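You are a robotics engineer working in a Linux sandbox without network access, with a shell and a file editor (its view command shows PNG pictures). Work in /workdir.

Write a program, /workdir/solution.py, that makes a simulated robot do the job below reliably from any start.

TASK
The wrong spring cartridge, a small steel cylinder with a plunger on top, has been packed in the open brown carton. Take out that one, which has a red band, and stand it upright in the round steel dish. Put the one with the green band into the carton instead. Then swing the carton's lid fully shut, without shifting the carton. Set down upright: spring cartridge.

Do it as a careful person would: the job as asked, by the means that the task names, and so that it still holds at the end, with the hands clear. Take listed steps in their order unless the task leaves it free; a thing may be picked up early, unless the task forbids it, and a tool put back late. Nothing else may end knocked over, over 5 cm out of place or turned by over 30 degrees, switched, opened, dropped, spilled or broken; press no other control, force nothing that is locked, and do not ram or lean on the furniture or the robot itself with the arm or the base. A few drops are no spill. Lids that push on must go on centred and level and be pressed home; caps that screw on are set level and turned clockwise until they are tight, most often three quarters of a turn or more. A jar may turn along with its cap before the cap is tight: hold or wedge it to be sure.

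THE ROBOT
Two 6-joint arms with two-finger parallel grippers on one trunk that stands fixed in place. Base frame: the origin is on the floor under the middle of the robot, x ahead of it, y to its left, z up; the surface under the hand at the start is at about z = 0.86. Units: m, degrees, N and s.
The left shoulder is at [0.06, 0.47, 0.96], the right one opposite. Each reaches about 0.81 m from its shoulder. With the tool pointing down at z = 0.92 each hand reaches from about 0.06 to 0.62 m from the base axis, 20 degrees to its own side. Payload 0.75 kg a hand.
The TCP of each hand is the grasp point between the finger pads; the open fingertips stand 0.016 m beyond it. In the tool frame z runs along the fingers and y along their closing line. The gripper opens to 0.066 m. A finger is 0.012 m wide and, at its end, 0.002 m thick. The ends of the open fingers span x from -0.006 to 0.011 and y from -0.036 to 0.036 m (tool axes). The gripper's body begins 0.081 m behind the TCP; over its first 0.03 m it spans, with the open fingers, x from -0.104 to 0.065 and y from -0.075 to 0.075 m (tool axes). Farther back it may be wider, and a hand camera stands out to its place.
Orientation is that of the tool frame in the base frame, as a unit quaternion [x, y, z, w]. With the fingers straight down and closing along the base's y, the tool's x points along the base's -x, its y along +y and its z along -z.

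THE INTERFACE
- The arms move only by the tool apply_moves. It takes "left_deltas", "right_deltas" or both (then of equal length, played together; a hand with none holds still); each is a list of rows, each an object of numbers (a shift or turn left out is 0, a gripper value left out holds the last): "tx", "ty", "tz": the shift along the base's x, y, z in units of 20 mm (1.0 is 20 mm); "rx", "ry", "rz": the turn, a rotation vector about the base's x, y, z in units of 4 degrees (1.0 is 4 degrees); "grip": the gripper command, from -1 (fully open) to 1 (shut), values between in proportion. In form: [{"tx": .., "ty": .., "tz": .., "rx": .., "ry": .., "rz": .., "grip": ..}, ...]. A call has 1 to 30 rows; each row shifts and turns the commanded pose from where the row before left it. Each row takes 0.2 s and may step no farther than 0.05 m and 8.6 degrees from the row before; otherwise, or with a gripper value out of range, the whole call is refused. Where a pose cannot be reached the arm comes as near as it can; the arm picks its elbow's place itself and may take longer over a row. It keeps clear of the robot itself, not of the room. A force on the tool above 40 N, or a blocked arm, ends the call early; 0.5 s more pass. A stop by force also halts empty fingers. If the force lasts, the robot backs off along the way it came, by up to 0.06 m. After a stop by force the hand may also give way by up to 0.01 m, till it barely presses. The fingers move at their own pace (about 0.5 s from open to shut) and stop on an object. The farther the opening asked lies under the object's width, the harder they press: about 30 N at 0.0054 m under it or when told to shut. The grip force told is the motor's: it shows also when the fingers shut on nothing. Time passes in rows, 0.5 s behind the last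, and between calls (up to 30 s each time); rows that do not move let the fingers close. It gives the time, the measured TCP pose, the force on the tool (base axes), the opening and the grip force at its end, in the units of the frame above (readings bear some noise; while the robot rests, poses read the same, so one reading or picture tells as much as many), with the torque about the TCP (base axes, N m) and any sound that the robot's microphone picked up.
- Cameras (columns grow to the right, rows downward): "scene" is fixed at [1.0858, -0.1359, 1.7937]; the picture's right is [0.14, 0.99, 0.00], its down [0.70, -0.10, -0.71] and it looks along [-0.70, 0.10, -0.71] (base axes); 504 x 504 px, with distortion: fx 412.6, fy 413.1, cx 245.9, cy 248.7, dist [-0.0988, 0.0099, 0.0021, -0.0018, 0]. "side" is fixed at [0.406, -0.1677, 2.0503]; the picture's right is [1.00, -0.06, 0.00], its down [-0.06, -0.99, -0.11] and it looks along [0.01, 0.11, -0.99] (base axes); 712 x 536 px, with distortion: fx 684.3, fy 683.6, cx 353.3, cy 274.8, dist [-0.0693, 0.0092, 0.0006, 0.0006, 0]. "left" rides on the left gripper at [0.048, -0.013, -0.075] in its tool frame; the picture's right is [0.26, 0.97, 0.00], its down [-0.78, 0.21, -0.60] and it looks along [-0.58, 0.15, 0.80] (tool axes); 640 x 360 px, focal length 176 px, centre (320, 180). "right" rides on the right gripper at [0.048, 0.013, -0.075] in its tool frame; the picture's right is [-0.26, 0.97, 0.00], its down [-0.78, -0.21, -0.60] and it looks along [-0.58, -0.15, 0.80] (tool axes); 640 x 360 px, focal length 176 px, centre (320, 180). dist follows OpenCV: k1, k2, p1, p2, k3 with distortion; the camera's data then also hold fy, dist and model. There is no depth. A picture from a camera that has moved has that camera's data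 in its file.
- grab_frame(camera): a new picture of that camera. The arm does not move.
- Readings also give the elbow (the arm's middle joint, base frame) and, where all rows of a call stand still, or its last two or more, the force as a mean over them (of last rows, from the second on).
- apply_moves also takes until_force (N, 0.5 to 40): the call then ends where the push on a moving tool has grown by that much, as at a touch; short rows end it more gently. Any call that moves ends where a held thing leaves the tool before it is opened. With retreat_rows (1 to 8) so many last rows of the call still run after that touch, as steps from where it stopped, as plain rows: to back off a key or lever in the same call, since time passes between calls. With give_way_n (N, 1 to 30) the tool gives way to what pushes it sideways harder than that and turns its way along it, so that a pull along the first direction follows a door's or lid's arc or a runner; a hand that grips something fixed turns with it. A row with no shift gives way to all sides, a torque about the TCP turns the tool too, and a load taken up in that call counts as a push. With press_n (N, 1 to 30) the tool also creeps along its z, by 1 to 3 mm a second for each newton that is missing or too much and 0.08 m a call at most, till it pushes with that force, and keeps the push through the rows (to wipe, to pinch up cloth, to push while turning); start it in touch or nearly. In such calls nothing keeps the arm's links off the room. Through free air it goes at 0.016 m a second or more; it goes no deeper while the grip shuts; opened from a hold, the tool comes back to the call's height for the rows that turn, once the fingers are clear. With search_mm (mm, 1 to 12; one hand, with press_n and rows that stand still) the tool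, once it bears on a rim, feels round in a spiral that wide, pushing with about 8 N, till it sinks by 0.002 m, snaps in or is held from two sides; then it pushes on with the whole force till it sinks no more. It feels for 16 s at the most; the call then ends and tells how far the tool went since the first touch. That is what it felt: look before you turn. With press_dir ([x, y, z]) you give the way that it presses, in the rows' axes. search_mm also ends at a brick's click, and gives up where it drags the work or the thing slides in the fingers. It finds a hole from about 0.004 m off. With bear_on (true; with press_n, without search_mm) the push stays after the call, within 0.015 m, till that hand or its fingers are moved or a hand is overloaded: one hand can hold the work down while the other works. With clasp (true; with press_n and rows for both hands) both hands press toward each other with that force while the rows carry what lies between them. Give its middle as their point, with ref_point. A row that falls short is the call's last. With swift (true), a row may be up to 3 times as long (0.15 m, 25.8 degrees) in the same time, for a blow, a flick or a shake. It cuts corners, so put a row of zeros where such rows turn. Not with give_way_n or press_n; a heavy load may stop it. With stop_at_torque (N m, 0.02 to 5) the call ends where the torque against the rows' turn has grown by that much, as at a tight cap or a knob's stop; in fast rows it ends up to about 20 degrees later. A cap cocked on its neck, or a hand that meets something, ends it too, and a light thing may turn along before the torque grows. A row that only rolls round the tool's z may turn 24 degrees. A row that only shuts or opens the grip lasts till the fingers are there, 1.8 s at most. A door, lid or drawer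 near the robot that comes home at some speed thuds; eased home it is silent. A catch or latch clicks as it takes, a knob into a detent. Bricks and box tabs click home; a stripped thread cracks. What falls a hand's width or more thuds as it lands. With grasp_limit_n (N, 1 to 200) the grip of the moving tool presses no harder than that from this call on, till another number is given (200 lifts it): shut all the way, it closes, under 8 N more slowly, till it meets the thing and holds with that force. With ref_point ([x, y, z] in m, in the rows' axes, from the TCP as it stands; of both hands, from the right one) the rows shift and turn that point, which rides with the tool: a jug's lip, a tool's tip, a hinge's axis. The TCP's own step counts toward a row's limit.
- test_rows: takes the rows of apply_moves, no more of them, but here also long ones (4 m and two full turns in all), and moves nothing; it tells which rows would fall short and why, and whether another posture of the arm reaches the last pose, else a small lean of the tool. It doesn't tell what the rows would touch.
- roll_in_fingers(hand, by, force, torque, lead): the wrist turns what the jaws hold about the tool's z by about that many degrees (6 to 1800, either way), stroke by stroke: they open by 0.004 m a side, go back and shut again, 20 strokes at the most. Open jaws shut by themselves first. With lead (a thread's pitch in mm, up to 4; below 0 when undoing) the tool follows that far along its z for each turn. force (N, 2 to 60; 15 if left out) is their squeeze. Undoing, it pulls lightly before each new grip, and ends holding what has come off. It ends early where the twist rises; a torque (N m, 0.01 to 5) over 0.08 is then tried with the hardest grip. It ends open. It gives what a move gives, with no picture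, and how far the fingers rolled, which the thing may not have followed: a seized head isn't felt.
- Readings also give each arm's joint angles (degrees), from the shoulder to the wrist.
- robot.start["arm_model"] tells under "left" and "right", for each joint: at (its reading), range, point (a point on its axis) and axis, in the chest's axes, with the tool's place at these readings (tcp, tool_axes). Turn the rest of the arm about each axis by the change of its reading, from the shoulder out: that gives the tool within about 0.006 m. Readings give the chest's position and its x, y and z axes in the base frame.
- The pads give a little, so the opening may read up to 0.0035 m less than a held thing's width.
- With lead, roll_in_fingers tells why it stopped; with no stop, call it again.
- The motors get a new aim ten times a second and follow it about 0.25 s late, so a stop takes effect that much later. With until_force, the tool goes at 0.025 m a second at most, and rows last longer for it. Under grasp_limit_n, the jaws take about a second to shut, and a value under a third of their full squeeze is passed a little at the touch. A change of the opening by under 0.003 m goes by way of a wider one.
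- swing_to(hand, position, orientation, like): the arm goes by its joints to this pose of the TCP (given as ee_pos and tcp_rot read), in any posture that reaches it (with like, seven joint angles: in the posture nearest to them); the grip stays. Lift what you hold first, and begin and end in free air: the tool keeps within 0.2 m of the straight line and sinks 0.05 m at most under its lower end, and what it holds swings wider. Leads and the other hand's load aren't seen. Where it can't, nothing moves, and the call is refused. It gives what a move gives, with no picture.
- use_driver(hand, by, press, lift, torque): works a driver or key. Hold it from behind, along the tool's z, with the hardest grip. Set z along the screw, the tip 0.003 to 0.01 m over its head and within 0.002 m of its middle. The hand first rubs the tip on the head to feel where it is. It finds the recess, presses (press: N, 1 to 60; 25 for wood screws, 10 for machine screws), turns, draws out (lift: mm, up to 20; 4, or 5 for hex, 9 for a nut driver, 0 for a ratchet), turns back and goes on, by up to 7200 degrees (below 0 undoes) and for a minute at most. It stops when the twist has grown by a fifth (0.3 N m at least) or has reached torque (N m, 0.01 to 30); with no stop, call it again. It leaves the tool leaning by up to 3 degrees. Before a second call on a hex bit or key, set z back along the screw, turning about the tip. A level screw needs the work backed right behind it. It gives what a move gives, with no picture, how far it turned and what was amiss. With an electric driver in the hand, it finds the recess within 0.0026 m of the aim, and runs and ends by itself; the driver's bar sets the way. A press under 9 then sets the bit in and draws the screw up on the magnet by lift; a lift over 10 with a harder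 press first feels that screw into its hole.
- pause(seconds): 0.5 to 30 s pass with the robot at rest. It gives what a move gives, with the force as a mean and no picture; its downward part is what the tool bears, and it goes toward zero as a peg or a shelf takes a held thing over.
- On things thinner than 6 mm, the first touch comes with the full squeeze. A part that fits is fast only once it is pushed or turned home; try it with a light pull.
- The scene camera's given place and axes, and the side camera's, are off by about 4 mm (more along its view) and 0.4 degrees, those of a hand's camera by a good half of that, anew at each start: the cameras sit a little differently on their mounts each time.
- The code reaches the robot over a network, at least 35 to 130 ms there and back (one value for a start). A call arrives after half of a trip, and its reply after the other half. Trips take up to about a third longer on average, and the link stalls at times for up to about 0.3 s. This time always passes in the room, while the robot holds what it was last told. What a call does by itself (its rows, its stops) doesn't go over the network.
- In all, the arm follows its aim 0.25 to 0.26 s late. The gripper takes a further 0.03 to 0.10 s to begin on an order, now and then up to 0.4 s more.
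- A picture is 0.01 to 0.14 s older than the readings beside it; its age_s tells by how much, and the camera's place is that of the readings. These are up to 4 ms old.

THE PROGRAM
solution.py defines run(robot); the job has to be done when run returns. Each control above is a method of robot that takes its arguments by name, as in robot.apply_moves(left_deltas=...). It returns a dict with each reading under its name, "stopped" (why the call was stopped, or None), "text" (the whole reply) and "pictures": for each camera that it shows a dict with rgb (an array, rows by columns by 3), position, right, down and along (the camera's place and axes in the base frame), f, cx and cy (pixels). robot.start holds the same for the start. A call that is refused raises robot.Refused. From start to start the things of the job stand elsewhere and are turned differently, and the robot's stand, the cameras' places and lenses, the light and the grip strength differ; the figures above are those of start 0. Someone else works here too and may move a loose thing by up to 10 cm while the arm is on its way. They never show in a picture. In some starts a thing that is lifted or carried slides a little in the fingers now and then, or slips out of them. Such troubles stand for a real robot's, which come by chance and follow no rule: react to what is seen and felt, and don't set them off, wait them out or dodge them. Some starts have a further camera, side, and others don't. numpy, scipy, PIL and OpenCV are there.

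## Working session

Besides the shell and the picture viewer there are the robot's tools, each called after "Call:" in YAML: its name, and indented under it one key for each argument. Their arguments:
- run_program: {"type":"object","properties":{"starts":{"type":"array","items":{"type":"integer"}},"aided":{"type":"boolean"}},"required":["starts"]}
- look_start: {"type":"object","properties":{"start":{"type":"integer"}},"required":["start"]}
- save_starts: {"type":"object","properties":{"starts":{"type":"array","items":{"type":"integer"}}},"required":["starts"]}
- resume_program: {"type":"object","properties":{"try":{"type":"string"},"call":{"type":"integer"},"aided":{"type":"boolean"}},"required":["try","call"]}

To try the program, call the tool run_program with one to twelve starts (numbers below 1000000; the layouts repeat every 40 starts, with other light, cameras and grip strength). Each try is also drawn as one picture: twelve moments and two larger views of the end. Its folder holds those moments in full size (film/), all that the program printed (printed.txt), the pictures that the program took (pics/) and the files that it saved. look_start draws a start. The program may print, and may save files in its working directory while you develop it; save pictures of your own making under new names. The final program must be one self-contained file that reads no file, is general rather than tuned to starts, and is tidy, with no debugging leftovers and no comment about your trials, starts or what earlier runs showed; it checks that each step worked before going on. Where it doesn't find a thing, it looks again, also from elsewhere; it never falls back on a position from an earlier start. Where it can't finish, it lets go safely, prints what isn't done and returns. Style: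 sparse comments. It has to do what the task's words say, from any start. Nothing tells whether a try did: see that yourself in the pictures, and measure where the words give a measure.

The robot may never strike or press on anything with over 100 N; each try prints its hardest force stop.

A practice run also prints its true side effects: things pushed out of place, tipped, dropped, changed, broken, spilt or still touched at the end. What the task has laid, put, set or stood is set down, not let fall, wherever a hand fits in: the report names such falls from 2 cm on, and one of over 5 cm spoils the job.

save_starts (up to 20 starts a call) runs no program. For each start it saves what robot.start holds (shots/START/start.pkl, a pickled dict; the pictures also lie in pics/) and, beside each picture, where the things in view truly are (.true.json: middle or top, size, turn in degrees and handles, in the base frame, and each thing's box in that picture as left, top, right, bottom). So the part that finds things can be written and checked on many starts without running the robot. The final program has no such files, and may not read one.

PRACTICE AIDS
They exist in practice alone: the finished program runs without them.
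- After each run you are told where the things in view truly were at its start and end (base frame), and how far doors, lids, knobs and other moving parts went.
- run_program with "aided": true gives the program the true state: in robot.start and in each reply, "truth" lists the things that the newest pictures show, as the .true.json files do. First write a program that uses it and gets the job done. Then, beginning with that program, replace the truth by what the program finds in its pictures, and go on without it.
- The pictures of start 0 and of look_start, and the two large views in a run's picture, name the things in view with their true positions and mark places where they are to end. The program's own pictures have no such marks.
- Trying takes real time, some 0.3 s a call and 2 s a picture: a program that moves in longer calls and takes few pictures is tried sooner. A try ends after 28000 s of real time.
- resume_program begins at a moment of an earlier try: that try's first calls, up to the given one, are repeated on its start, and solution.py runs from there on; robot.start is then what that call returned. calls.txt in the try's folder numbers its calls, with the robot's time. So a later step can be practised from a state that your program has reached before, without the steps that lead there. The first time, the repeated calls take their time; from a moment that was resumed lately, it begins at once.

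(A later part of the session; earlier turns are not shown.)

Call:
run_program:
  starts: [640,641,642,643,644,645,646,647,648,649]
  aided: true

```text
start 640: the program ran to its end; ended at 276 s after 173 calls; force stops 0; side effects: none; picture: runs/052_start640/film.png
truly, at the start (base frame, m): spring cartridge middle [0.5, -0.099, 0.876], turned -90.0 degrees; dish top [0.494, -0.302, 0.874], turned -1.0 degrees; spring cartridge middle [0.364, -0.324, 0.873], turned -138.0 degrees; parts carton middle [0.5, -0.1, 0.916], turned 0.0 degrees; carton lid middle [0.5, 0.011, 1.054], turned to 110.1 degrees (shut 0.0, open 175.0); cartridge plunger middle [0.364, -0.324, 0.892], slid to -0.0 (shut 0.0, open 0.009); steel parts dish middle [0.494, -0.302, 0.881], turned -1.0 degrees; tester power switch middle [0.578, 0.57, 0.895], turned to -35.0 degrees (shut -35.0, open 35.0); gauge spindle middle [0.639, 0.235, 0.998], slid to -0.0 (shut 0.0, open 0.03)
truly, at the end (base frame, m): spring cartridge middle [0.494, -0.302, 0.887], turned -88.0 degrees; dish top [0.494, -0.302, 0.874], turned -1.0 degrees; parts carton middle [0.5, -0.1, 0.916], turned 0.0 degrees; carton lid middle [0.5, -0.101, 0.972], turned to -0.0 degrees (shut 0.0, open 175.0); cartridge plunger middle [0.494, -0.302, 0.906], slid to -0.0 (shut 0.0, open 0.009); steel parts dish middle [0.494, -0.302, 0.881], turned -1.0 degrees; tester power switch middle [0.578, 0.57, 0.895], turned to -35.0 degrees (shut -35.0, open 35.0); gauge spindle middle [0.639, 0.235, 0.998], slid to -0.0 (shut 0.0, open 0.03)
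truly, parts that move: carton lid turns from 0 (shut) to 175 (open) degrees: 110.1 at the start, -0 to 110.2 on the way, -0 at the end; cartridge plunger slides from 0 (shut) to 9 (open) mm: -0 at the start, -0 to -0 on the way, -0 at the end; tester power switch turns from -35 (shut) to 35 (open) degrees: -35 at the start, -35 to -35 on the way, -35 at the end; gauge spindle slides from 0 (shut) to 30 (open) mm: -0 at the start, -0 to -0 on the way, -0 at the end; carton tuck flap turns from -4 (shut) to 35 (open) degrees: -4 at the start, -4 to 0.8 on the way, -0.6 at the end; lifting lever turns from 0 (shut) to 30 (open) degrees: 0 at the start, 0 to 0 on the way, 0 at the end; bagged adjusting bolt top turns from 0 (shut) to 70 (open) degrees: 0.3 at the start, 0.3 to 0.3 on the way, 0.3 at the end
Done.

start 641: the program ran to its end; ended at 404 s after 236 calls; force stops 0; side effects: none; picture: runs/052_start641/film.png
truly, at the start (base frame, m): spring cartridge middle [0.45, 0.051, 0.876], turned -90.0 degrees; dish top [0.47, -0.15, 0.874], turned -90.0 degrees; spring cartridge middle [0.24, -0.209, 0.873], turned 157.0 degrees; parts carton middle [0.45, 0.05, 0.916], turned 0.0 degrees; carton lid middle [0.45, 0.161, 1.054], turned to 110.1 degrees (shut 0.0, open 175.0); carton tuck flap middle [0.45, 0.177, 1.128], turned to -4.0 degrees (shut -4.0, open 35.0); lifting lever middle [0.579, 0.321, 1.044], turned to 0.0 degrees (shut 0.0, open 30.0); gauge zero key middle [0.579, 0.385, 0.985], slid to -0.0 (shut 0.0, open 0.002); gauge spindle middle [0.589, 0.385, 0.998], slid to -0.0 (shut 0.0, open 0.03); sample key middle [0.52, 0.52, 0.888], slid to -0.0 (shut 0.0, open 0.002); tare key middle [0.52, 0.546, 0.888], slid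 to -0.0 (shut 0.0, open 0.002); cartridge plunger middle [0.24, -0.209, 0.892], slid to -0.0 (shut 0.0, open 0.009); height gauge middle [0.615, 0.385, 0.967], turned -90.0 degrees; counting scale middle [0.61, 0.57, 0.886], turned -90.0 degrees; bagged timing belt middle [0.627, -0.458, 0.865], turned 6.0 degrees
truly, at the end (base frame, m): spring cartridge middle [0.468, -0.134, 0.887], turned -112.0 degrees; dish top [0.47, -0.15, 0.874], turned -90.0 degrees; parts carton middle [0.449, 0.05, 0.916], turned 0.0 degrees; carton lid middle [0.449, 0.049, 0.972], turned to -0.0 degrees (shut 0.0, open 175.0); lifting lever middle [0.579, 0.321, 1.044], turned to 0.0 degrees (shut 0.0, open 30.0); gauge zero key middle [0.579, 0.385, 0.985], slid to -0.0 (shut 0.0, open 0.002); gauge spindle middle [0.589, 0.385, 0.998], slid to -0.0 (shut 0.0, open 0.03); sample key middle [0.52, 0.52, 0.888], slid to -0.0 (shut 0.0, open 0.002); tare key middle [0.52, 0.546, 0.888], slid to -0.0 (shut 0.0, open 0.002); height gauge middle [0.615, 0.385, 0.967], turned -90.0 degrees; counting scale middle [0.61, 0.57, 0.886], turned -90.0 degrees; bagged timing belt middle [0.627, -0.458, 0.865], turned 6.0 degrees; cartridge plunger middle [0.468, -0.134, 0.906], slid to -0.0 (shut 0.0, open 0.009)
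truly, parts that move: carton lid turns from 0 (shut) to 175 (open) degrees: 110.1 at the start, -0 to 110.4 on the way, -0 at the end; carton tuck flap turns from -4 (shut) to 35 (open) degrees: -4 at the start, -4 to 0.9 on the way, -0.6 at the end; lifting lever turns from 0 (shut) to 30 (open) degrees: 0 at the start, 0 to 0 on the way, 0 at the end; gauge zero key slides from 0 (shut) to 2 (open) mm: -0 at the start, -0 to -0 on the way, -0 at the end; gauge spindle slides from 0 (shut) to 30 (open) mm: -0 at the start, -0 to -0 on the way, -0 at the end; sample key slides from 0 (shut) to 2 (open) mm: -0 at the start, -0 to -0 on the way, -0 at the end; tare key slides from 0 (shut) to 2 (open) mm: -0 at the start, -0 to -0 on the way, -0 at the end; cartridge plunger slides from 0 (shut) to 9 (open) mm: -0 at the start, -0 to 0.1 on the way, -0 at the end
Trying again: the cartridge is out of sight.
Done.

start 642: the program ran to its end; ended at 303 s after 192 calls; force stops 0; side effects: none; picture: runs/052_start642/film.png
truly, at the start (base frame, m): spring cartridge middle [0.45, -0.049, 0.876], turned -90.0 degrees; dish top [0.43, -0.332, 0.874], turned 23.0 degrees; spring cartridge middle [0.419, -0.188, 0.873], turned -140.0 degrees; parts carton middle [0.45, -0.05, 0.916], turned 0.0 degrees; carton lid middle [0.45, 0.061, 1.054], turned to 110.1 degrees (shut 0.0, open 175.0); steel parts dish middle [0.43, -0.332, 0.881], turned 23.0 degrees; tare key middle [0.52, 0.446, 0.888], slid to -0.0 (shut 0.0, open 0.002); sample key middle [0.52, 0.42, 0.888], slid to -0.0 (shut 0.0, open 0.002); gauge spindle middle [0.589, 0.285, 0.998], slid to -0.0 (shut 0.0, open 0.03); tester power switch middle [0.528, 0.62, 0.895], turned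 to -35.0 degrees (shut -35.0, open 35.0); lifting lever middle [0.579, 0.221, 1.044], turned to 0.0 degrees (shut 0.0, open 30.0); cartridge plunger middle [0.419, -0.188, 0.892], slid to -0.0 (shut 0.0, open 0.009); counting scale middle [0.61, 0.47, 0.886], turned -90.0 degrees; carton tuck flap middle [0.45, 0.077, 1.128], turned to -4.0 degrees (shut -4.0, open 35.0); bagged timing belt middle [0.62, -0.43, 0.865], turned 16.0 degrees; height gauge middle [0.615, 0.285, 0.967], turned -90.0 degrees
truly, at the end (base frame, m): spring cartridge middle [0.43, -0.332, 0.887], turned -97.0 degrees; dish top [0.43, -0.332, 0.874], turned 23.0 degrees; parts carton middle [0.45, -0.05, 0.916], turned 0.0 degrees; carton lid middle [0.45, -0.051, 0.972], turned to -0.0 degrees (shut 0.0, open 175.0); cartridge plunger middle [0.43, -0.332, 0.906], slid to -0.0 (shut 0.0, open 0.009); steel parts dish middle [0.43, -0.332, 0.881], turned 23.0 degrees; tare key middle [0.52, 0.446, 0.888], slid to -0.0 (shut 0.0, open 0.002); sample key middle [0.52, 0.42, 0.888], slid to -0.0 (shut 0.0, open 0.002); gauge spindle middle [0.589, 0.285, 0.998], slid to -0.0 (shut 0.0, open 0.03); tester power switch middle [0.528, 0.62, 0.895], turned to -35.0 degrees (shut -35.0, open 35.0); lifting lever middle [0.579, 0.221, 1.044], turned to 0.0 degrees (shut 0.0, open 30.0); counting scale middle [0.61, 0.47, 0.886], turned -90.0 degrees; bagged timing belt middle [0.62, -0.43, 0.865], turned 16.0 degrees; height gauge middle [0.615, 0.285, 0.967], turned -90.0 degrees; bagged timing belt middle [0.616, -0.358, 0.867], turned -11.0 degrees; bagged timing belt middle [0.627, -0.558, 0.865], turned 6.0 degrees
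truly, parts that move: carton lid turns from 0 (shut) to 175 (open) degrees: 110.1 at the start, -0 to 110.2 on the way, -0 at the end; tare key slides from 0 (shut) to 2 (open) mm: -0 at the start, -0 to -0 on the way, -0 at the end; sample key slides from 0 (shut) to 2 (open) mm: -0 at the start, -0 to -0 on the way, -0 at the end; gauge spindle slides from 0 (shut) to 30 (open) mm: -0 at the start, -0 to -0 on the way, -0 at the end; tester power switch turns from -35 (shut) to 35 (open) degrees: -35 at the start, -35 to -35 on the way, -35 at the end; lifting lever turns from 0 (shut) to 30 (open) degrees: 0 at the start, 0 to 0 on the way, 0 at the end; cartridge plunger slides from 0 (shut) to 9 (open) mm: -0 at the start, -0 to -0 on the way, -0 at the end; carton tuck flap turns from -4 (shut) to 35 (open) degrees: -4 at the start, -4 to 0.5 on the way, -0.6 at the end
Done.

start 643: the program ran to its end; ended at 264 s after 168 calls; force stops 0; side effects: none; picture: runs/052_start643/film.png
truly, at the start (base frame, m): spring cartridge middle [0.5, -0.049, 0.876], turned -90.0 degrees; dish top [0.471, -0.35, 0.874], turned -154.0 degrees; spring cartridge middle [0.285, -0.15, 0.873], turned 137.0 degrees; parts carton middle [0.5, -0.05, 0.916], turned 0.0 degrees; carton lid middle [0.5, 0.061, 1.054], turned to 110.1 degrees (shut 0.0, open 175.0); steel parts dish middle [0.471, -0.35, 0.881], turned -154.0 degrees; tare key middle [0.57, 0.446, 0.888], slid to -0.0 (shut 0.0, open 0.002); sample key middle [0.57, 0.42, 0.888], slid to -0.0 (shut 0.0, open 0.002); tester power switch middle [0.578, 0.62, 0.895], turned to -35.0 degrees (shut -35.0, open 35.0); gauge zero key middle [0.629, 0.285, 0.985], slid to -0.0 (shut 0.0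, open 0.002); cartridge plunger middle [0.285, -0.15, 0.892], slid to -0.0 (shut 0.0, open 0.009); gauge spindle middle [0.639, 0.285, 0.998], slid to -0.0 (shut 0.0, open 0.03); lifting lever middle [0.629, 0.221, 1.044], turned to 0.0 degrees (shut 0.0, open 30.0); carton tuck flap middle [0.5, 0.077, 1.128], turned to -4.0 degrees (shut -4.0, open 35.0)
truly, at the end (base frame, m): spring cartridge middle [0.472, -0.349, 0.887], turned -88.0 degrees; dish top [0.471, -0.35, 0.874], turned -154.0 degrees; parts carton middle [0.501, -0.049, 0.916], turned 0.0 degrees; carton lid middle [0.501, -0.051, 0.972], turned to -0.0 degrees (shut 0.0, open 175.0); cartridge plunger middle [0.472, -0.349, 0.906], slid to -0.0 (shut 0.0, open 0.009); steel parts dish middle [0.471, -0.35, 0.881], turned -154.0 degrees; tare key middle [0.57, 0.446, 0.888], slid to -0.0 (shut 0.0, open 0.002); sample key middle [0.57, 0.42, 0.888], slid to -0.0 (shut 0.0, open 0.002); tester power switch middle [0.578, 0.62, 0.895], turned to -35.0 degrees (shut -35.0, open 35.0); gauge zero key middle [0.629, 0.285, 0.985], slid to -0.0 (shut 0.0, open 0.002); gauge spindle middle [0.639, 0.285, 0.998], slid to -0.0 (shut 0.0, open 0.03); lifting lever middle [0.629, 0.221, 1.044], turned to 0.0 degrees (shut 0.0, open 30.0); counting scale middle [0.66, 0.47, 0.886], turned -90.0 degrees
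truly, parts that move: carton lid turns from 0 (shut) to 175 (open) degrees: 110.1 at the start, -0 to 110.2 on the way, -0 at the end; tare key slides from 0 (shut) to 2 (open) mm: -0 at the start, -0 to -0 on the way, -0 at the end; sample key slides from 0 (shut) to 2 (open) mm: -0 at the start, -0 to -0 on the way, -0 at the end; tester power switch turns from -35 (shut) to 35 (open) degrees: -35 at the start, -35 to -35 on the way, -35 at the end; gauge zero key slides from 0 (shut) to 2 (open) mm: -0 at the start, -0 to -0 on the way, -0 at the end; cartridge plunger slides from 0 (shut) to 9 (open) mm: -0 at the start, -0 to -0 on the way, -0 at the end; gauge spindle slides from 0 (shut) to 30 (open) mm: -0 at the start, -0 to -0 on the way, -0 at the end; lifting lever turns from 0 (shut) to 30 (open) degrees: 0 at the start, 0 to 0 on the way, 0 at the end
Done.

start 644: the program ran to its end; ended at 281 s after 187 calls; force stops 0; side effects: none; picture: runs/052_start644/film.png
truly, at the start (base frame, m): spring cartridge middle [0.45, 0.001, 0.876], turned -90.0 degrees; dish top [0.444, -0.221, 0.874], turned 71.0 degrees; spring cartridge middle [0.297, -0.122, 0.873], turned 32.0 degrees; parts carton middle [0.45, 0.0, 0.916], turned 0.0 degrees; carton lid middle [0.45, 0.111, 1.054], turned to 110.1 degrees (shut 0.0, open 175.0); sample key middle [0.52, 0.47, 0.888], slid to -0.0 (shut 0.0, open 0.002); tare key middle [0.52, 0.496, 0.888], slid to -0.0 (shut 0.0, open 0.002); gauge zero key middle [0.579, 0.335, 0.985], slid to -0.0 (shut 0.0, open 0.002); gauge spindle middle [0.589, 0.335, 0.998], slid to -0.0 (shut 0.0, open 0.03); lifting lever middle [0.579, 0.271, 1.044], turned to 0.0 degrees (shut 0.0, open 30.0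); carton tuck flap middle [0.45, 0.127, 1.128], turned to -4.0 degrees (shut -4.0, open 35.0); tester power switch middle [0.528, 0.67, 0.895], turned to -35.0 degrees (shut -35.0, open 35.0); steel parts dish middle [0.444, -0.221, 0.881], turned 71.0 degrees; counting scale middle [0.61, 0.52, 0.886], turned -90.0 degrees; height gauge middle [0.615, 0.335, 0.967], turned -90.0 degrees; cartridge plunger middle [0.297, -0.122, 0.892], slid to -0.0 (shut 0.0, open 0.009)
truly, at the end (base frame, m): spring cartridge middle [0.445, -0.219, 0.887], turned -88.0 degrees; dish top [0.444, -0.221, 0.874], turned 71.0 degrees; parts carton middle [0.45, 0.0, 0.916], turned 0.0 degrees; carton lid middle [0.45, -0.001, 0.972], turned to -0.0 degrees (shut 0.0, open 175.0); sample key middle [0.52, 0.47, 0.888], slid to -0.0 (shut 0.0, open 0.002); tare key middle [0.52, 0.496, 0.888], slid to -0.0 (shut 0.0, open 0.002); gauge zero key middle [0.579, 0.335, 0.985], slid to -0.0 (shut 0.0, open 0.002); gauge spindle middle [0.589, 0.335, 0.998], slid to -0.0 (shut 0.0, open 0.03); lifting lever middle [0.579, 0.271, 1.044], turned to 0.0 degrees (shut 0.0, open 30.0); cartridge plunger middle [0.445, -0.219, 0.906], slid to -0.0 (shut 0.0, open 0.009); steel parts dish middle [0.444, -0.221, 0.881], turned 71.0 degrees; tester power switch middle [0.528, 0.67, 0.895], turned to -35.0 degrees (shut -35.0, open 35.0); counting scale middle [0.61, 0.52, 0.886], turned -90.0 degrees; height gauge middle [0.615, 0.335, 0.967], turned -90.0 degrees; bagged timing belt middle [0.62, -0.38, 0.865], turned 16.0 degrees
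truly, parts that move: carton lid turns from 0 (shut) to 175 (open) degrees: 110.1 at the start, -0 to 110.1 on the way, -0 at the end; sample key slides from 0 (shut) to 2 (open) mm: -0 at the start, -0 to -0 on the way, -0 at the end; tare key slides from 0 (shut) to 2 (open) mm: -0 at the start, -0 to -0 on the way, -0 at the end; gauge zero key slides from 0 (shut) to 2 (open) mm: -0 at the start, -0 to -0 on the way, -0 at the end; gauge spindle slides from 0 (shut) to 30 (open) mm: -0 at the start, -0 to -0 on the way, -0 at the end; lifting lever turns from 0 (shut) to 30 (open) degrees: 0 at the start, 0 to 0 on the way, 0 at the end; carton tuck flap turns from -4 (shut) to 35 (open) degrees: -4 at the start, -4 to 0.6 on the way, -0.6 at the end; tester power switch turns from -35 (shut) to 35 (open) degrees: -35 at the start, -35 to -35 on the way, -35 at the end
Done.

start 645: the program ran to its end; ended at 717 s after 469 calls; force stops 0; side effects: none; picture: runs/052_start645/film.png
truly, at the start (base frame, m): spring cartridge middle [0.55, 0.051, 0.876], turned -90.0 degrees; dish top [0.553, -0.142, 0.874], turned -77.0 degrees; spring cartridge middle [0.357, -0.235, 0.873], turned -18.0 degrees; parts carton middle [0.55, 0.05, 0.916], turned 0.0 degrees; carton lid middle [0.55, 0.161, 1.054], turned to 110.1 degrees (shut 0.0, open 175.0); cartridge plunger middle [0.357, -0.235, 0.892], slid to -0.0 (shut 0.0, open 0.009); carton tuck flap middle [0.55, 0.177, 1.128], turned to -4.0 degrees (shut -4.0, open 35.0); lifting lever middle [0.679, 0.321, 1.044], turned to 0.0 degrees (shut 0.0, open 30.0); gauge zero key middle [0.679, 0.385, 0.985], slid to -0.0 (shut 0.0, open 0.002); gauge spindle middle [0.689, 0.385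, 0.998], slid to -0.0 (shut 0.0, open 0.03)
truly, at the end (base frame, m): spring cartridge middle [0.549, -0.139, 0.887], turned -145.0 degrees; dish top [0.553, -0.142, 0.874], turned -77.0 degrees; spring cartridge middle [0.556, 0.049, 0.876], turned 147.0 degrees; parts carton middle [0.55, 0.05, 0.916], turned 0.0 degrees; carton lid middle [0.55, 0.049, 0.974], turned to 0.8 degrees (shut 0.0, open 175.0); lifting lever middle [0.679, 0.321, 1.044], turned to 0.0 degrees (shut 0.0, open 30.0); gauge zero key middle [0.679, 0.385, 0.985], slid to -0.0 (shut 0.0, open 0.002); gauge spindle middle [0.689, 0.385, 0.998], slid to -0.0 (shut 0.0, open 0.03)
truly, parts that move: carton lid turns from 0 (shut) to 175 (open) degrees: 110.1 at the start, 0.8 to 110.2 on the way, 0.8 at the end; cartridge plunger slides from 0 (shut) to 9 (open) mm: -0 at the start, -0 to -0 on the way, -0 at the end; carton tuck flap turns from -4 (shut) to 35 (open) degrees: -4 at the start, -4 to 0.9 on the way, 0.2 at the end; lifting lever turns from 0 (shut) to 30 (open) degrees: 0 at the start, 0 to 0 on the way, 0 at the end; gauge zero key slides from 0 (shut) to 2 (open) mm: -0 at the start, -0 to -0 on the way, -0 at the end; gauge spindle slides from 0 (shut) to 30 (open) mm: -0 at the start, -0 to -0 on the way, -0 at the end; bagged adjusting bolt top turns from 0 (shut) to 70 (open) degrees: 0.3 at the start, 0.3 to 0.3 on the way, 0.3 at the end
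Trying again: the cartridge is out of sight.
Trying again: the cartridge slipped out of the fingers.
Trying again: stopped in row 2 (right hand): the held thing left the tool; the commanded pose is now the measured one.
Done.

start 646: the program ran to its end; ended at 287 s after 180 calls; force stops 0; side effects: none; picture: runs/052_start646/film.png
truly, at the start (base frame, m): spring cartridge middle [0.45, -0.049, 0.876], turned -90.0 degrees; dish top [0.421, -0.332, 0.874], turned -159.0 degrees; spring cartridge middle [0.282, -0.134, 0.873], turned 150.0 degrees; parts carton middle [0.45, -0.05, 0.916], turned 0.0 degrees; carton lid middle [0.45, 0.061, 1.054], turned to 110.1 degrees (shut 0.0, open 175.0); steel parts dish middle [0.421, -0.332, 0.881], turned -159.0 degrees; tare key middle [0.52, 0.446, 0.888], slid to -0.0 (shut 0.0, open 0.002); sample key middle [0.52, 0.42, 0.888], slid to -0.0 (shut 0.0, open 0.002); gauge zero key middle [0.579, 0.285, 0.985], slid to -0.0 (shut 0.0, open 0.002); gauge spindle middle [0.589, 0.285, 0.998], slid to -0.0 (shut 0.0, open 0.03); tester power switch middle [0.528, 0.62, 0.895], turned to -35.0 degrees (shut -35.0, open 35.0); lifting lever middle [0.579, 0.221, 1.044], turned to 0.0 degrees (shut 0.0, open 30.0); counting scale middle [0.61, 0.47, 0.886], turned -90.0 degrees; carton tuck flap middle [0.45, 0.077, 1.128], turned to -4.0 degrees (shut -4.0, open 35.0); cartridge plunger middle [0.282, -0.134, 0.892], slid to -0.0 (shut 0.0, open 0.009); bagged timing belt middle [0.62, -0.43, 0.865], turned 16.0 degrees
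truly, at the end (base frame, m): spring cartridge middle [0.417, -0.332, 0.887], turned -89.0 degrees; dish top [0.421, -0.332, 0.874], turned -159.0 degrees; parts carton middle [0.45, -0.05, 0.916], turned 0.0 degrees; carton lid middle [0.45, -0.051, 0.972], turned to -0.0 degrees (shut 0.0, open 175.0); cartridge plunger middle [0.417, -0.332, 0.906], slid to -0.0 (shut 0.0, open 0.009); steel parts dish middle [0.421, -0.332, 0.881], turned -159.0 degrees; tare key middle [0.52, 0.446, 0.888], slid to -0.0 (shut 0.0, open 0.002); sample key middle [0.52, 0.42, 0.888], slid to -0.0 (shut 0.0, open 0.002); gauge zero key middle [0.579, 0.285, 0.985], slid to -0.0 (shut 0.0, open 0.002); gauge spindle middle [0.589, 0.285, 0.998], slid to -0.0 (shut 0.0, open 0.03); tester power switch middle [0.528, 0.62, 0.895], turned to -35.0 degrees (shut -35.0, open 35.0); lifting lever middle [0.579, 0.221, 1.044], turned to 0.0 degrees (shut 0.0, open 30.0); counting scale middle [0.61, 0.47, 0.886], turned -90.0 degrees; bagged timing belt middle [0.62, -0.43, 0.865], turned 16.0 degrees; height gauge middle [0.615, 0.285, 0.967], turned -90.0 degrees; sensor tester middle [0.61, 0.67, 0.9], turned -90.0 degrees
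truly, parts that move: carton lid turns from 0 (shut) to 175 (open) degrees: 110.1 at the start, -0 to 110.2 on the way, -0 at the end; tare key slides from 0 (shut) to 2 (open) mm: -0 at the start, -0 to -0 on the way, -0 at the end; sample key slides from 0 (shut) to 2 (open) mm: -0 at the start, -0 to -0 on the way, -0 at the end; gauge zero key slides from 0 (shut) to 2 (open) mm: -0 at the start, -0 to -0 on the way, -0 at the end; gauge spindle slides from 0 (shut) to 30 (open) mm: -0 at the start, -0 to -0 on the way, -0 at the end; tester power switch turns from -35 (shut) to 35 (open) degrees: -35 at the start, -35 to -35 on the way, -35 at the end; lifting lever turns from 0 (shut) to 30 (open) degrees: 0 at the start, 0 to 0 on the way, 0 at the end; carton tuck flap turns from -4 (shut) to 35 (open) degrees: -4 at the start, -4 to 0.7 on the way, -0.6 at the end
Done.

start 647: the program ran to its end; ended at 339 s after 230 calls; force stops 8, the hardest at 40 N; side effects: none; picture: runs/052_start647/film.png
truly, at the start (base frame, m): spring cartridge middle [0.45, 0.051, 0.876], turned -90.0 degrees; dish top [0.453, -0.201, 0.874], turned 6.0 degrees; spring cartridge middle [0.315, -0.242, 0.873], turned 52.0 degrees; parts carton middle [0.45, 0.05, 0.916], turned 0.0 degrees; carton lid middle [0.45, 0.161, 1.054], turned to 110.1 degrees (shut 0.0, open 175.0); carton tuck flap middle [0.45, 0.177, 1.128], turned to -4.0 degrees (shut -4.0, open 35.0); lifting lever middle [0.579, 0.321, 1.044], turned to 0.0 degrees (shut 0.0, open 30.0); gauge zero key middle [0.579, 0.385, 0.985], slid to -0.0 (shut 0.0, open 0.002); gauge spindle middle [0.589, 0.385, 0.998], slid to -0.0 (shut 0.0, open 0.03); cartridge plunger middle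 [0.315, -0.242, 0.892], slid to -0.0 (shut 0.0, open 0.009); height gauge middle [0.615, 0.385, 0.967], turned -90.0 degrees; steel parts dish middle [0.453, -0.201, 0.881], turned 6.0 degrees; counting scale middle [0.61, 0.57, 0.886], turned -90.0 degrees; tester power switch middle [0.528, 0.72, 0.895], turned to -35.0 degrees (shut -35.0, open 35.0); bagged timing belt middle [0.627, -0.458, 0.865], turned 6.0 degrees
truly, at the end (base frame, m): spring cartridge middle [0.455, -0.199, 0.887], turned -88.0 degrees; dish top [0.453, -0.201, 0.874], turned 6.0 degrees; parts carton middle [0.449, 0.049, 0.916], turned 0.0 degrees; carton lid middle [0.449, 0.048, 0.972], turned to -0.0 degrees (shut 0.0, open 175.0); lifting lever middle [0.579, 0.321, 1.044], turned to 0.0 degrees (shut 0.0, open 30.0); gauge zero key middle [0.579, 0.385, 0.985], slid to -0.0 (shut 0.0, open 0.002); gauge spindle middle [0.589, 0.385, 0.998], slid to -0.0 (shut 0.0, open 0.03); cartridge plunger middle [0.455, -0.199, 0.906], slid to -0.0 (shut 0.0, open 0.009); steel parts dish middle [0.453, -0.201, 0.881], turned 6.0 degrees; height gauge middle [0.615, 0.385, 0.967], turned -90.0 degrees; counting scale middle [0.61, 0.57, 0.886], turned -90.0 degrees; bagged timing belt middle [0.627, -0.458, 0.865], turned 6.0 degrees; tester power switch middle [0.528, 0.72, 0.895], turned to -35.0 degrees (shut -35.0, open 35.0); bagged timing belt middle [0.62, -0.33, 0.865], turned 16.0 degrees
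truly, parts that move: carton lid turns from 0 (shut) to 175 (open) degrees: 110.1 at the start, -0 to 110.5 on the way, -0 at the end; carton tuck flap turns from -4 (shut) to 35 (open) degrees: -4 at the start, -4 to 0.5 on the way, -0.6 at the end; lifting lever turns from 0 (shut) to 30 (open) degrees: 0 at the start, 0 to 0 on the way, 0 at the end; gauge zero key slides from 0 (shut) to 2 (open) mm: -0 at the start, -0 to -0 on the way, -0 at the end; gauge spindle slides from 0 (shut) to 30 (open) mm: -0 at the start, -0 to -0 on the way, -0 at the end; cartridge plunger slides from 0 (shut) to 9 (open) mm: -0 at the start, -0 to -0 on the way, -0 at the end; tester power switch turns from -35 (shut) to 35 (open) degrees: -35 at the start, -35 to -35 on the way, -35 at the end; bagged adjusting bolt top turns from 0 (shut) to 70 (open) degrees: 0.3 at the start, 0.3 to 0.3 on the way, 0.3 at the end
Trying again: stopped in row 2 (right hand): the force on the tool passed its limit at 40 N (the readings are from after the stop); the commanded pose is now the measured one.
Trying again: stopped in row 3 (right hand): the force on the tool passed its limit at 40 N (the readings are from after the stop); the commanded pose is now the measured one.
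Trying again: stopped in row 3 (right hand): the force on the tool passed its limit at 40 N (the readings are from after the stop); the commanded pose is now the measured one.
Trying again: stopped in row 3 (right hand): the force on the tool passed its limit at 40 N (the readings are from after the stop); the commanded pose is now the measured one.
Trying again: stopped in row 2 (right hand): the force on the tool passed its limit at 40 N (the readings are from after the stop); the commanded pose is now the measured one.
Trying again: stopped in row 3 (right hand): the force on the tool passed its limit at 40 N (the readings are from after the stop); the commanded pose is now the measured one.
Trying again: stopped in row 4 (right hand): the force on the tool passed its limit at 40 N (the readings are from after the stop); the commanded pose is now the measured one.
Trying again: stopped in row 2 (right hand): the force on the tool passed its limit at 40 N (the readings are from after the stop); the commanded pose is now the measured one.
Done.

start 648: the program ran to its end; ended at 303 s after 192 calls; force stops 1, the hardest at 40 N; side effects: none; picture: runs/052_start648/film.png
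truly, at the start (base frame, m): spring cartridge middle [0.5, -0.049, 0.876], turned -90.0 degrees; dish top [0.435, -0.354, 0.874], turned 170.0 degrees; spring cartridge middle [0.416, -0.164, 0.873], turned -157.0 degrees; parts carton middle [0.5, -0.05, 0.916], turned 0.0 degrees; carton lid middle [0.5, 0.061, 1.054], turned to 110.1 degrees (shut 0.0, open 175.0); steel parts dish middle [0.435, -0.354, 0.881], turned 170.0 degrees; tare key middle [0.57, 0.446, 0.888], slid to -0.0 (shut 0.0, open 0.002); sample key middle [0.57, 0.42, 0.888], slid to -0.0 (shut 0.0, open 0.002); tester power switch middle [0.578, 0.62, 0.895], turned to -35.0 degrees (shut -35.0, open 35.0); gauge zero key middle [0.629, 0.285, 0.985], slid to -0.0 (shut 0.0, open 0.002); gauge spindle middle [0.639, 0.285, 0.998], slid to -0.0 (shut 0.0, open 0.03); cartridge plunger middle [0.416, -0.164, 0.892], slid to -0.0 (shut 0.0, open 0.009); lifting lever middle [0.629, 0.221, 1.044], turned to 0.0 degrees (shut 0.0, open 30.0); carton tuck flap middle [0.5, 0.077, 1.128], turned to -4.0 degrees (shut -4.0, open 35.0)
truly, at the end (base frame, m): spring cartridge middle [0.435, -0.354, 0.887], turned -40.0 degrees; dish top [0.435, -0.354, 0.874], turned 171.0 degrees; parts carton middle [0.5, -0.049, 0.916], turned 0.0 degrees; carton lid middle [0.5, -0.051, 0.972], turned to -0.0 degrees (shut 0.0, open 175.0); cartridge plunger middle [0.435, -0.354, 0.906], slid to -0.0 (shut 0.0, open 0.009); steel parts dish middle [0.435, -0.354, 0.881], turned 171.0 degrees; tare key middle [0.57, 0.446, 0.888], slid to -0.0 (shut 0.0, open 0.002); sample key middle [0.57, 0.42, 0.888], slid to -0.0 (shut 0.0, open 0.002); tester power switch middle [0.578, 0.62, 0.895], turned to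 -35.0 degrees (shut -35.0, open 35.0); gauge zero key middle [0.629, 0.285, 0.985], slid to -0.0 (shut 0.0, open 0.002); gauge spindle middle [0.639, 0.285, 0.998], slid to -0.0 (shut 0.0, open 0.03); lifting lever middle [0.629, 0.221, 1.044], turned to 0.0 degrees (shut 0.0, open 30.0); counting scale middle [0.66, 0.47, 0.886], turned -90.0 degrees
truly, parts that move: carton lid turns from 0 (shut) to 175 (open) degrees: 110.1 at the start, -0 to 110.2 on the way, -0 at the end; tare key slides from 0 (shut) to 2 (open) mm: -0 at the start, -0 to -0 on the way, -0 at the end; sample key slides from 0 (shut) to 2 (open) mm: -0 at the start, -0 to -0 on the way, -0 at the end; tester power switch turns from -35 (shut) to 35 (open) degrees: -35 at the start, -35 to -35 on the way, -35 at the end; gauge zero key slides from 0 (shut) to 2 (open) mm: -0 at the start, -0 to -0 on the way, -0 at the end; gauge spindle slides from 0 (shut) to 30 (open) mm: -0 at the start, -0 to -0 on the way, -0 at the end; cartridge plunger slides from 0 (shut) to 9 (open) mm: -0 at the start, -0 to -0 on the way, -0 at the end; lifting lever turns from 0 (shut) to 30 (open) degrees: 0 at the start, 0 to 0 on the way, 0 at the end
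Trying again: stopped in row 2 (right hand): the force on the tool passed its limit at 40 N (the readings are from after the stop); the commanded pose is now the measured one.
Done.

start 649: the program ran to its end; ended at 640 s after 440 calls; force stops 1, the hardest at 40 N; side effects: none; picture: runs/052_start649/film.png
truly, at the start (base frame, m): spring cartridge middle [0.5, 0.001, 0.876], turned -90.0 degrees; dish top [0.493, -0.283, 0.874], turned -67.0 degrees; spring cartridge middle [0.344, -0.227, 0.873], turned 22.0 degrees; parts carton middle [0.5, 0.0, 0.916], turned 0.0 degrees; carton lid middle [0.5, 0.111, 1.054], turned to 110.1 degrees (shut 0.0, open 175.0); cartridge plunger middle [0.344, -0.227, 0.892], slid to -0.0 (shut 0.0, open 0.009); steel parts dish middle [0.493, -0.283, 0.881], turned -67.0 degrees; gauge zero key middle [0.629, 0.335, 0.985], slid to -0.0 (shut 0.0, open 0.002); carton tuck flap middle [0.5, 0.127, 1.128], turned to -4.0 degrees (shut -4.0, open 35.0); gauge spindle middle [0.639, 0.335, 0.998], slid to -0.0 (shut 0.0, open 0.03); lifting lever middle [0.629, 0.271, 1.044], turned to 0.0 degrees (shut 0.0, open 30.0); tester power switch middle [0.578, 0.67, 0.895], turned to -35.0 degrees (shut -35.0, open 35.0)
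truly, at the end (base frame, m): spring cartridge middle [0.494, -0.282, 0.887], turned -94.0 degrees; dish top [0.493, -0.283, 0.874], turned -67.0 degrees; parts carton middle [0.5, 0.0, 0.916], turned 0.0 degrees; carton lid middle [0.5, -0.001, 0.972], turned to -0.0 degrees (shut 0.0, open 175.0); cartridge plunger middle [0.494, -0.282, 0.906], slid to -0.0 (shut 0.0, open 0.009); steel parts dish middle [0.493, -0.283, 0.881], turned -67.0 degrees; gauge zero key middle [0.629, 0.335, 0.985], slid to -0.0 (shut 0.0, open 0.002); gauge spindle middle [0.639, 0.335, 0.998], slid to -0.0 (shut 0.0, open 0.03); lifting lever middle [0.629, 0.271, 1.044], turned to 0.0 degrees (shut 0.0, open 30.0); tester power switch middle [0.578, 0.67, 0.895], turned to -35.0 degrees (shut -35.0, open 35.0)
truly, parts that move: carton lid turns from 0 (shut) to 175 (open) degrees: 110.1 at the start, -0 to 110.2 on the way, -0 at the end; cartridge plunger slides from 0 (shut) to 9 (open) mm: -0 at the start, -0 to -0 on the way, -0 at the end; gauge zero key slides from 0 (shut) to 2 (open) mm: -0 at the start, -0 to -0 on the way, -0 at the end; carton tuck flap turns from -4 (shut) to 35 (open) degrees: -4 at the start, -4 to 0.7 on the way, -0.6 at the end; gauge spindle slides from 0 (shut) to 30 (open) mm: -0 at the start, -0 to -0 on the way, -0 at the end; lifting lever turns from 0 (shut) to 30 (open) degrees: 0 at the start, 0 to 0 on the way, 0 at the end; tester power switch turns from -35 (shut) to 35 (open) degrees: -35 at the start, -35 to -35 on the way, -35 at the end; bagged adjusting bolt top turns from 0 (shut) to 70 (open) degrees: 0.3 at the start, 0.3 to 0.3 on the way, 0.3 at the end
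Trying again: stopped in row 3 (right hand): the force on the tool passed its limit at 40 N (the readings are from after the stop); the commanded pose is now the measured one.
Trying again: the cartridge is out of sight.
Trying again: the cartridge slipped out of the fingers.
Trying again: the cartridge slipped out of the fingers.
Trying again: the cartridge slipped out of the fingers.
Done.
```

```bash
cd /workdir; for s in 641 645 647 649; do python br.py 52_$s | cut -c1-1100; echo; done; tail -32 runs/052_start645/moves.txt | sed -e "s/{'parts'.*'carton'//; s/stopped in row.*measured o[a-z]*/STOP/" | cut -c1-200
```

```text
052_start641 choose r body dish 4 20:pick 38:<the cartridge is out of sight.> choose r head dish -9 114:pick gap0.0128 178:put dish touch 1 load ([20, 0, 23], 50) choose r body carton 0 245:pick gap0.0213 267:put carton touch 0 load ([4, 1, 12], 24) 343:swing_lid lidseen 3.0 3.8 open 0.2 374:press_lid touch 0 load None lidseen 0.0 -0.0 open 0.17 404:<Done.> 404 DONE 236 {[([468, -134, 887], 0)], [470, -150], [449, 50, 0.0], -0.0}

052_start645 choose l head stand -2 21:pick 62:<the cartridge is out of sight.> choose l head stand -13 103:pick gap0.0126 160:put stand touch 4 load ([0, 0, 32], -5) choose r body dish 20 214:pick gap0.0213 235:put dish 240:<the cartridge slipped out of the fingers.> 241:!!SLIP 241:<stopped in row 2 (right hand): the held thing left> choose r body stand 1 255:pick gap0.0213 291:put stand touch 12 load ([0, 0, 15], -52) 334:short choose r body dish 20 347:pick gap0.0216 368:put dish touch -1 load ([4, 0, 14], 8) choose r body stand 16 430:pick gap0.021 455:put stand touch -2 load ([2, -2, 16], 1) choose l body carton -4 515:pick gap0.0213 549:put carton touch 4 load ([1, 0, 15], 30) 607:off11 657:swing_lid lidseen 3.0 3.9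 open 0.23 687:press_lid touch 2 load None lidseen 0.0 0.8 open 0.22 717:<Done.> 717 DONE 469 {[([549, -139, 887], 0), ([556, 49, 876], 0)], [553, -142], [550, 50, 0.0], 0.8}

052_start647 choose r body dish 9 20:pick 46:F40 49:F40 choose r body dish 1 72:pick gap0.0215 102:put dish 108:F40 108:put dish 112:F40 112:put dish 121:F40 121:put dish 128:F40 128:put dish touch 0 load ([0, -1, 12], 20) choose r body carton 0 178:pick gap0.0212 198:put carton touch 0 load ([2, -1, 12], 26) 239:F40 243:F40 282:swing_lid lidseen 3.0 3.8 open 0.27 311:press_lid touch 4 load None lidseen 0.0 -0.0 open 0.27 338:<Done.> 338 DONE 230 {[([455, -199, 887], 0)], [453, -201], [449, 49, 0.0], -0.0}

052_start649 choose r body dish 7 11:pick gap0.0212 44:put dish 48:F40 48:put dish touch 0 load ([3, 1, 16], 15) choose r body carton 4 105:pick 117:<the cartridge is out of sight.> choose r body carton 4 130:pick gap0.0217 149:put carton 152:!!SLIP 152:<the cartridge slipped out of the fingers.> choose r body carton 4 163:pick gap0.0217 181:put carton 184:!!SLIP 184:<the cartridge slipped out of the fingers.> choose r body lay 18 195:pick gap0.0264 221:put lay touch -3 load ([4, 0, 17], 97) choose r body stand 8 282:pick gap0.0215 304:put stand touch -6 load ([0, -1, 11], -50) choose r body carton -3 362:pick gap0.0217 394:put carton 402:!!SLIP 402:<the cartridge slipped out of the fingers.> choose r body stand 1 415:pick gap0.0215 438:put stand touch 4 load ([1, 0, 9], -53) choose r body carton 5 489:pick gap0.0215 506:put carton touch -2 load ([2, 0, 13], 21) 581:swing_lid lidseen 3.0 3.8 open 0.35 611:press_lid touch 2 load None lidseen 0.0 -0.0 open 0.28 640:<Done.> 640 DONE 440 {[([494, -282, 887], 0)], [493, -283], [500, 0, 0.0], -0.0}

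429 647.3 right 2 [ 483 -192 1032] 0.0462 0.0 [10.8, 5.2, 5.2] [32.0, 9.6, 0.0, 88.4, 4.5, 51.9, -2.8] None : [550, 50, 0.0], 'lid': 110.2}
430 648.2 right 2 [ 481 -192 1030] 0.0462 0.0 [15.2, 8.6, 0.7] [32.3, 9.4, 0.0, 88.8, 3.9, 52.0, -2.3] None : [550, 50, 0.0], 'lid': 110.2}
431 649.2 right 2 [ 478 -193 1038] 0.0462 0.0 [14.6, 9.6, 2.9] [32.2, 8.2, 0.0, 89.1, 3.9, 52.2, -2.3] None : [550, 50, 0.0], 'lid': 110.2}
433 657.4 right 13 [ 303 -464 1153] 0.0462 0.0 [1.2, 1.0, -6.8] [-0.9, -16.2, 0.0, 89.4, 3.0, 111.9, -2.4] None : [550, 50, 0.0], 'lid': 110.2}
436 661.1 left 3 [ 301  472 1164] 0.0 17.3 [-4.9, 0.3, -4.5] [2.3, -18.6, 0.0, 89.2, -3.5, 110.4, -0.9] None : [550, 50, 0.0], 'lid': 110.2}
437 664.4 left 14 [ 483  247 1149] 0.0 17.4 [-13.8, 2.5, -6.3] [11.8, 0.1, 0.0, 89.8, 49.6, 60.1, -67.6] None : [550, 50, 0.0], 'lid': 110.2}
438 666.2 left 6 [ 486  224 1101] 0.0 16.9 [0.8, 1.6, 6.6] [14.9, 1.8, 0.0, 97.6, 55.3, 50.9, -76.8] None : [550, 50, 0.0], 'lid': 110.2}
439 672.7 left 30 [ 486   74 1091] 0.0 17.5 [-7.4, 6.6, -1.5] [36.8, 20.3, 0.0, 66.2, 22.0, 56.7, -35.1] None : [550, 50, 0.0], 'lid': 57.1}
440 676.9 left 18 [ 487   47 1015] 0.0 17.7 [2.5, -1.0, 6.4] [39.4, 24.6, 0.0, 74.1, 24.0, 44.1, -38.1] None : [550, 50, 0.0], 'lid': 10.5}
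441 678.2 left 4 [ 487   71 1068] 0.0 16.9 [-0.3, 0.4, -8.7] [36.9, 22.0, 0.0, 67.2, 22.1, 56.3, -35.4] None : [550, 50, 0.0], 'lid': 3.9}
442 682.2 left 17 [ 305  468 1160] 0.0 17.2 [6.2, -1.2, -0.2] [3.0, -17.4, 0.0, 89.0, -3.5, 110.3, -0.6] None : [550, 50, 0.0], 'lid': 3.9}
443 685.8 right 15 [ 495 -104 1072] 0.0462 0.0 [-17.7, -10.2, -7.6] [30.3, 25.3, 0.0, 60.5, 30.9, 70.3, -49.2] None : [550, 50, 0.0], 'lid': 3.9}
444 686.8 right 2 [ 500 -105 1065] 0.0462 0.0 [21.5, 11.8, 5.5] [30.1, 24.8, 0.0, 62.9, 31.0, 67.1, -48.7] None : [550, 50, 0.0], 'lid': 3.9}
445 687.9 right 3 [ 498 -109 1082] 0.0462 0.0 [19.3, 12.0, 5.3] [30.0, 22.9, 0.0, 63.1, 30.7, 67.2, -48.3] None : [550, 50, 0.0], 'lid': 3.9}
449 691.6 right 3 [ 498 -110 1082] 0.0 16.5 [7.4, 6.2, -1.4] [29.9, 22.8, 0.0, 63.2, 30.6, 67.3, -48.2] None : [550, 50, 0.0], 'lid': 3.9}
450 693.4 right 6 [ 525  -27 1024] 0.0 15.8 [-16.2, -14.5, -3.9] [39.1, 32.7, 0.0, 59.6, 20.0, 47.7, -25.0] None : [550, 50, 0.0], 'lid': 3.9}
451 694.3 right 2 [ 530  -28 1013] 0.0 16.3 [21.1, 15.7, 2.7] [39.2, 32.7, 0.0, 62.1, 19.0, 43.9, -22.6] None : [550, 50, 0.0], 'lid': 3.9}
452 695.5 right 3 [ 526  -29 1029] 0.0 17.0 [8.9, 7.6, -3.7] [39.6, 30.9, 0.0, 62.2, 17.6, 44.3, -21.4] None : [550, 50, 0.0], 'lid': 3.9}
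453 696.8 right 4 [ 526  -30 1025] 0.0 16.8 [19.9, 15.8, 3.5] [39.6, 30.8, 0.0, 63.3, 17.8, 43.2, -21.8] None : [550, 50, 0.0], 'lid': 3.9}
454 698.2 right 4 [ 526  -30 1019] 0.0 16.9 [19.4, 14.4, 2.8] [39.7, 30.7, 0.0, 64.6, 18.2, 41.8, -22.3] None : [550, 50, 0.0], 'lid': 3.9}
455 699.5 right 4 [ 524  -30 1012] 0.0 16.6 [17.6, 14.3, 3.0] [39.7, 30.7, 0.0, 66.1, 19.1, 40.4, -23.1] None : [550, 50, 0.0], 'lid': 3.9}
456 700.9 right 4 [ 524  -30 1007] 0.0 16.7 [15.3, 12.9, 3.6] [39.7, 30.7, 0.0, 67.2, 19.7, 39.2, -23.8] None : [550, 50, 0.0], 'lid': 3.9}
457 702.1 right 3 [ 524  -30 1003] 0.0 16.4 [18.1, 14.0, 4.4] [39.7, 30.6, 0.0, 68.3, 20.1, 37.9, -24.4] None : [550, 50, 0.0], 'lid': 2.8}
458 703.0 right 2 [ 524  -30 1002] 0.0 17.0 [16.1, 12.8, 4.3] [39.7, 30.6, 0.0, 68.5, 20.4, 37.6, -24.8] None : [550, 50, 0.0], 'lid': 2.7}
459 704.0 right 2 [ 524  -30 1000] 0.0 15.9 [15.0, 12.9, 3.3] [39.7, 30.6, 0.0, 68.9, 20.5, 37.1, -24.9] None : [550, 50, 0.0], 'lid': 1.9}
460 704.9 right 2 [ 524  -30 1000] 0.0 16.9 [14.0, 12.1, 4.4] [39.7, 30.6, 0.0, 69.2, 20.8, 36.8, -25.3] None : [550, 50, 0.0], 'lid': 1.6}
461 705.9 right 2 [524 -30 999] 0.0 16.9 [10.0, 8.4, 4.1] [39.7, 30.6, 0.0, 69.4, 20.9, 36.6, -25.4] None : [550, 50, 0.0], 'lid': 1.3}
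462 706.8 right 2 [524 -30 998] 0.0 16.3 [11.4, 8.6, 4.8] [39.7, 30.6, 0.0, 69.7, 21.1, 36.1, -25.6] None : [550, 50, 0.0], 'lid': 1.0}
463 708.2 right 4 [ 525  -30 1026] 0.0 16.6 [-8.7, -6.8, -7.2] [39.6, 30.6, 0.0, 63.6, 18.4, 43.5, -22.3] None : [550, 50, 0.0], 'lid': 0.8}
464 710.0 right 6 [ 503 -104 1059] 0.0 16.2 [19.3, 11.3, 3.1] [29.3, 26.1, 0.0, 62.3, 33.5, 67.7, -52.3] None : [550, 50, 0.0], 'lid': 0.8}
465 711.3 right 4 [ 497 -114 1084] 0.0 16.2 [21.3, 12.0, 6.8] [29.0, 21.7, 0.0, 65.4, 33.3, 66.0, -51.2] None : [550, 50, 0.0], 'lid': 0.8}
469 717.2 right 15 [ 306 -464 1160] 0.0 16.8 [4.4, 0.5, -3.3] [-2.6, -16.3, 0.0, 88.1, 5.5, 111.9, -3.7] None : [550, 50, 0.0], 'lid': 0.8}
```

```bash
cd /workdir && for s in 647 640 643; do tail -16 runs/052_start$s/moves.txt | head -12 | sed -e "s/{'parts'.*'carton'//; s/stopped in row.*measured o[a-z]*/STOP/" | cut -c1-200 | awk '{print $2,$5,$6,$7,$8,$9,$10,$11,$12,$13,$NF}' | tail -9; echo; done; grep -ho "carton lid turns from[^;]*" runs/04[0-3]*/*.txt 2>/dev/null | head -3; ls runs/043_start640 2>/dev/null || ls runs/052_start640
```

```text
319.2 [ 426 -20 1022] 0.0 17.8 [4.3, 3.6, 8.6] 3.8}
320.6 [ 426 -21 1011] 0.0 17.5 [4.7, 4.6, 6.4] 3.8}
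322.0 [ 425 -21 1002] 0.0 17.5 [5.1, 5.9, 6.6] 3.8}
323.4 [425 -21 994] 0.0 16.8 [6.1, 7.5, 7.7] [48.4, 1.2}
324.4 [425 -21 991] 0.0 17.7 [8.3, 10.1, 10.8] [48.4, -0.0}
325.3 [425 -21 991] 0.0 18.4 [11.4, 12.4, 14.3] [48.4, -0.0}
326.3 [425 -21 991] 0.0 17.3 [10.9, 10.6, 14.9] [48.4, -0.0}
327.3 [425 -21 991] 0.0 17.5 [9.8, 9.8, 16.1] [48.4, -0.0}
328.7 [ 423 -23 1013] 0.0 17.6 [-14.6, -18.8, -8.9] -0.0}

256.6 [ 485 -170 1006] 0.0 25.0 [5.0, 2.1, 7.8] 3.8}
257.6 [ 486 -170 1004] 0.0 24.1 [6.2, 4.5, 8.3] 3.1}
258.6 [ 485 -170 1000] 0.0 24.8 [8.8, 5.1, 7.7] 1.6}
259.5 [ 485 -170 998] 0.0 24.2 [5.7, 4.1, 8.2] 1.1}
260.5 [ 485 -170 995] 0.0 24.6 [6.9, 3.5, 9.4] 0.1}
261.5 [ 485 -170 995] 0.0 24.6 [5.2, 3.3, 11.4] -0.0}
262.5 [ 485 -170 995] 0.0 24.7 [10.3, 6.1, 17.3] -0.0}
263.5 [ 486 -170 995] 0.0 24.2 [8.6, 4.0, 18.9] -0.0}
265.1 [ 480 -173 1024] 0.0 24.3 [-16.2, -10.3, -9.0] -0.0}

244.9 [ 482 -120 1006] 0.0 24.5 [6.8, 5.3, 8.6] 3.0}
245.8 [ 482 -120 1005] 0.0 24.7 [7.9, 5.2, 9.2] 2.4}
246.8 [ 482 -120 1002] 0.0 24.1 [7.4, 5.0, 8.3] 1.4}
247.8 [ 482 -121 999] 0.0 24.1 [5.9, 4.2, 7.5] 0.5}
248.8 [ 482 -121 998] 0.0 24.2 [8.5, 6.0, 10.9] -0.0}
249.7 [ 482 -120 998] 0.0 24.0 [11.8, 7.8, 16.0] -0.0}
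250.7 [ 483 -120 998] 0.0 24.7 [11.0, 6.9, 17.3] -0.0}
251.6 [ 483 -120 998] 0.0 24.8 [11.5, 6.4, 18.7] -0.0}
253.2 [ 475 -123 1026] 0.0 24.6 [-16.7, -13.1, -8.8] -0.0}

calls.txt
film
film.png
pics
printed.txt
solution.py
```

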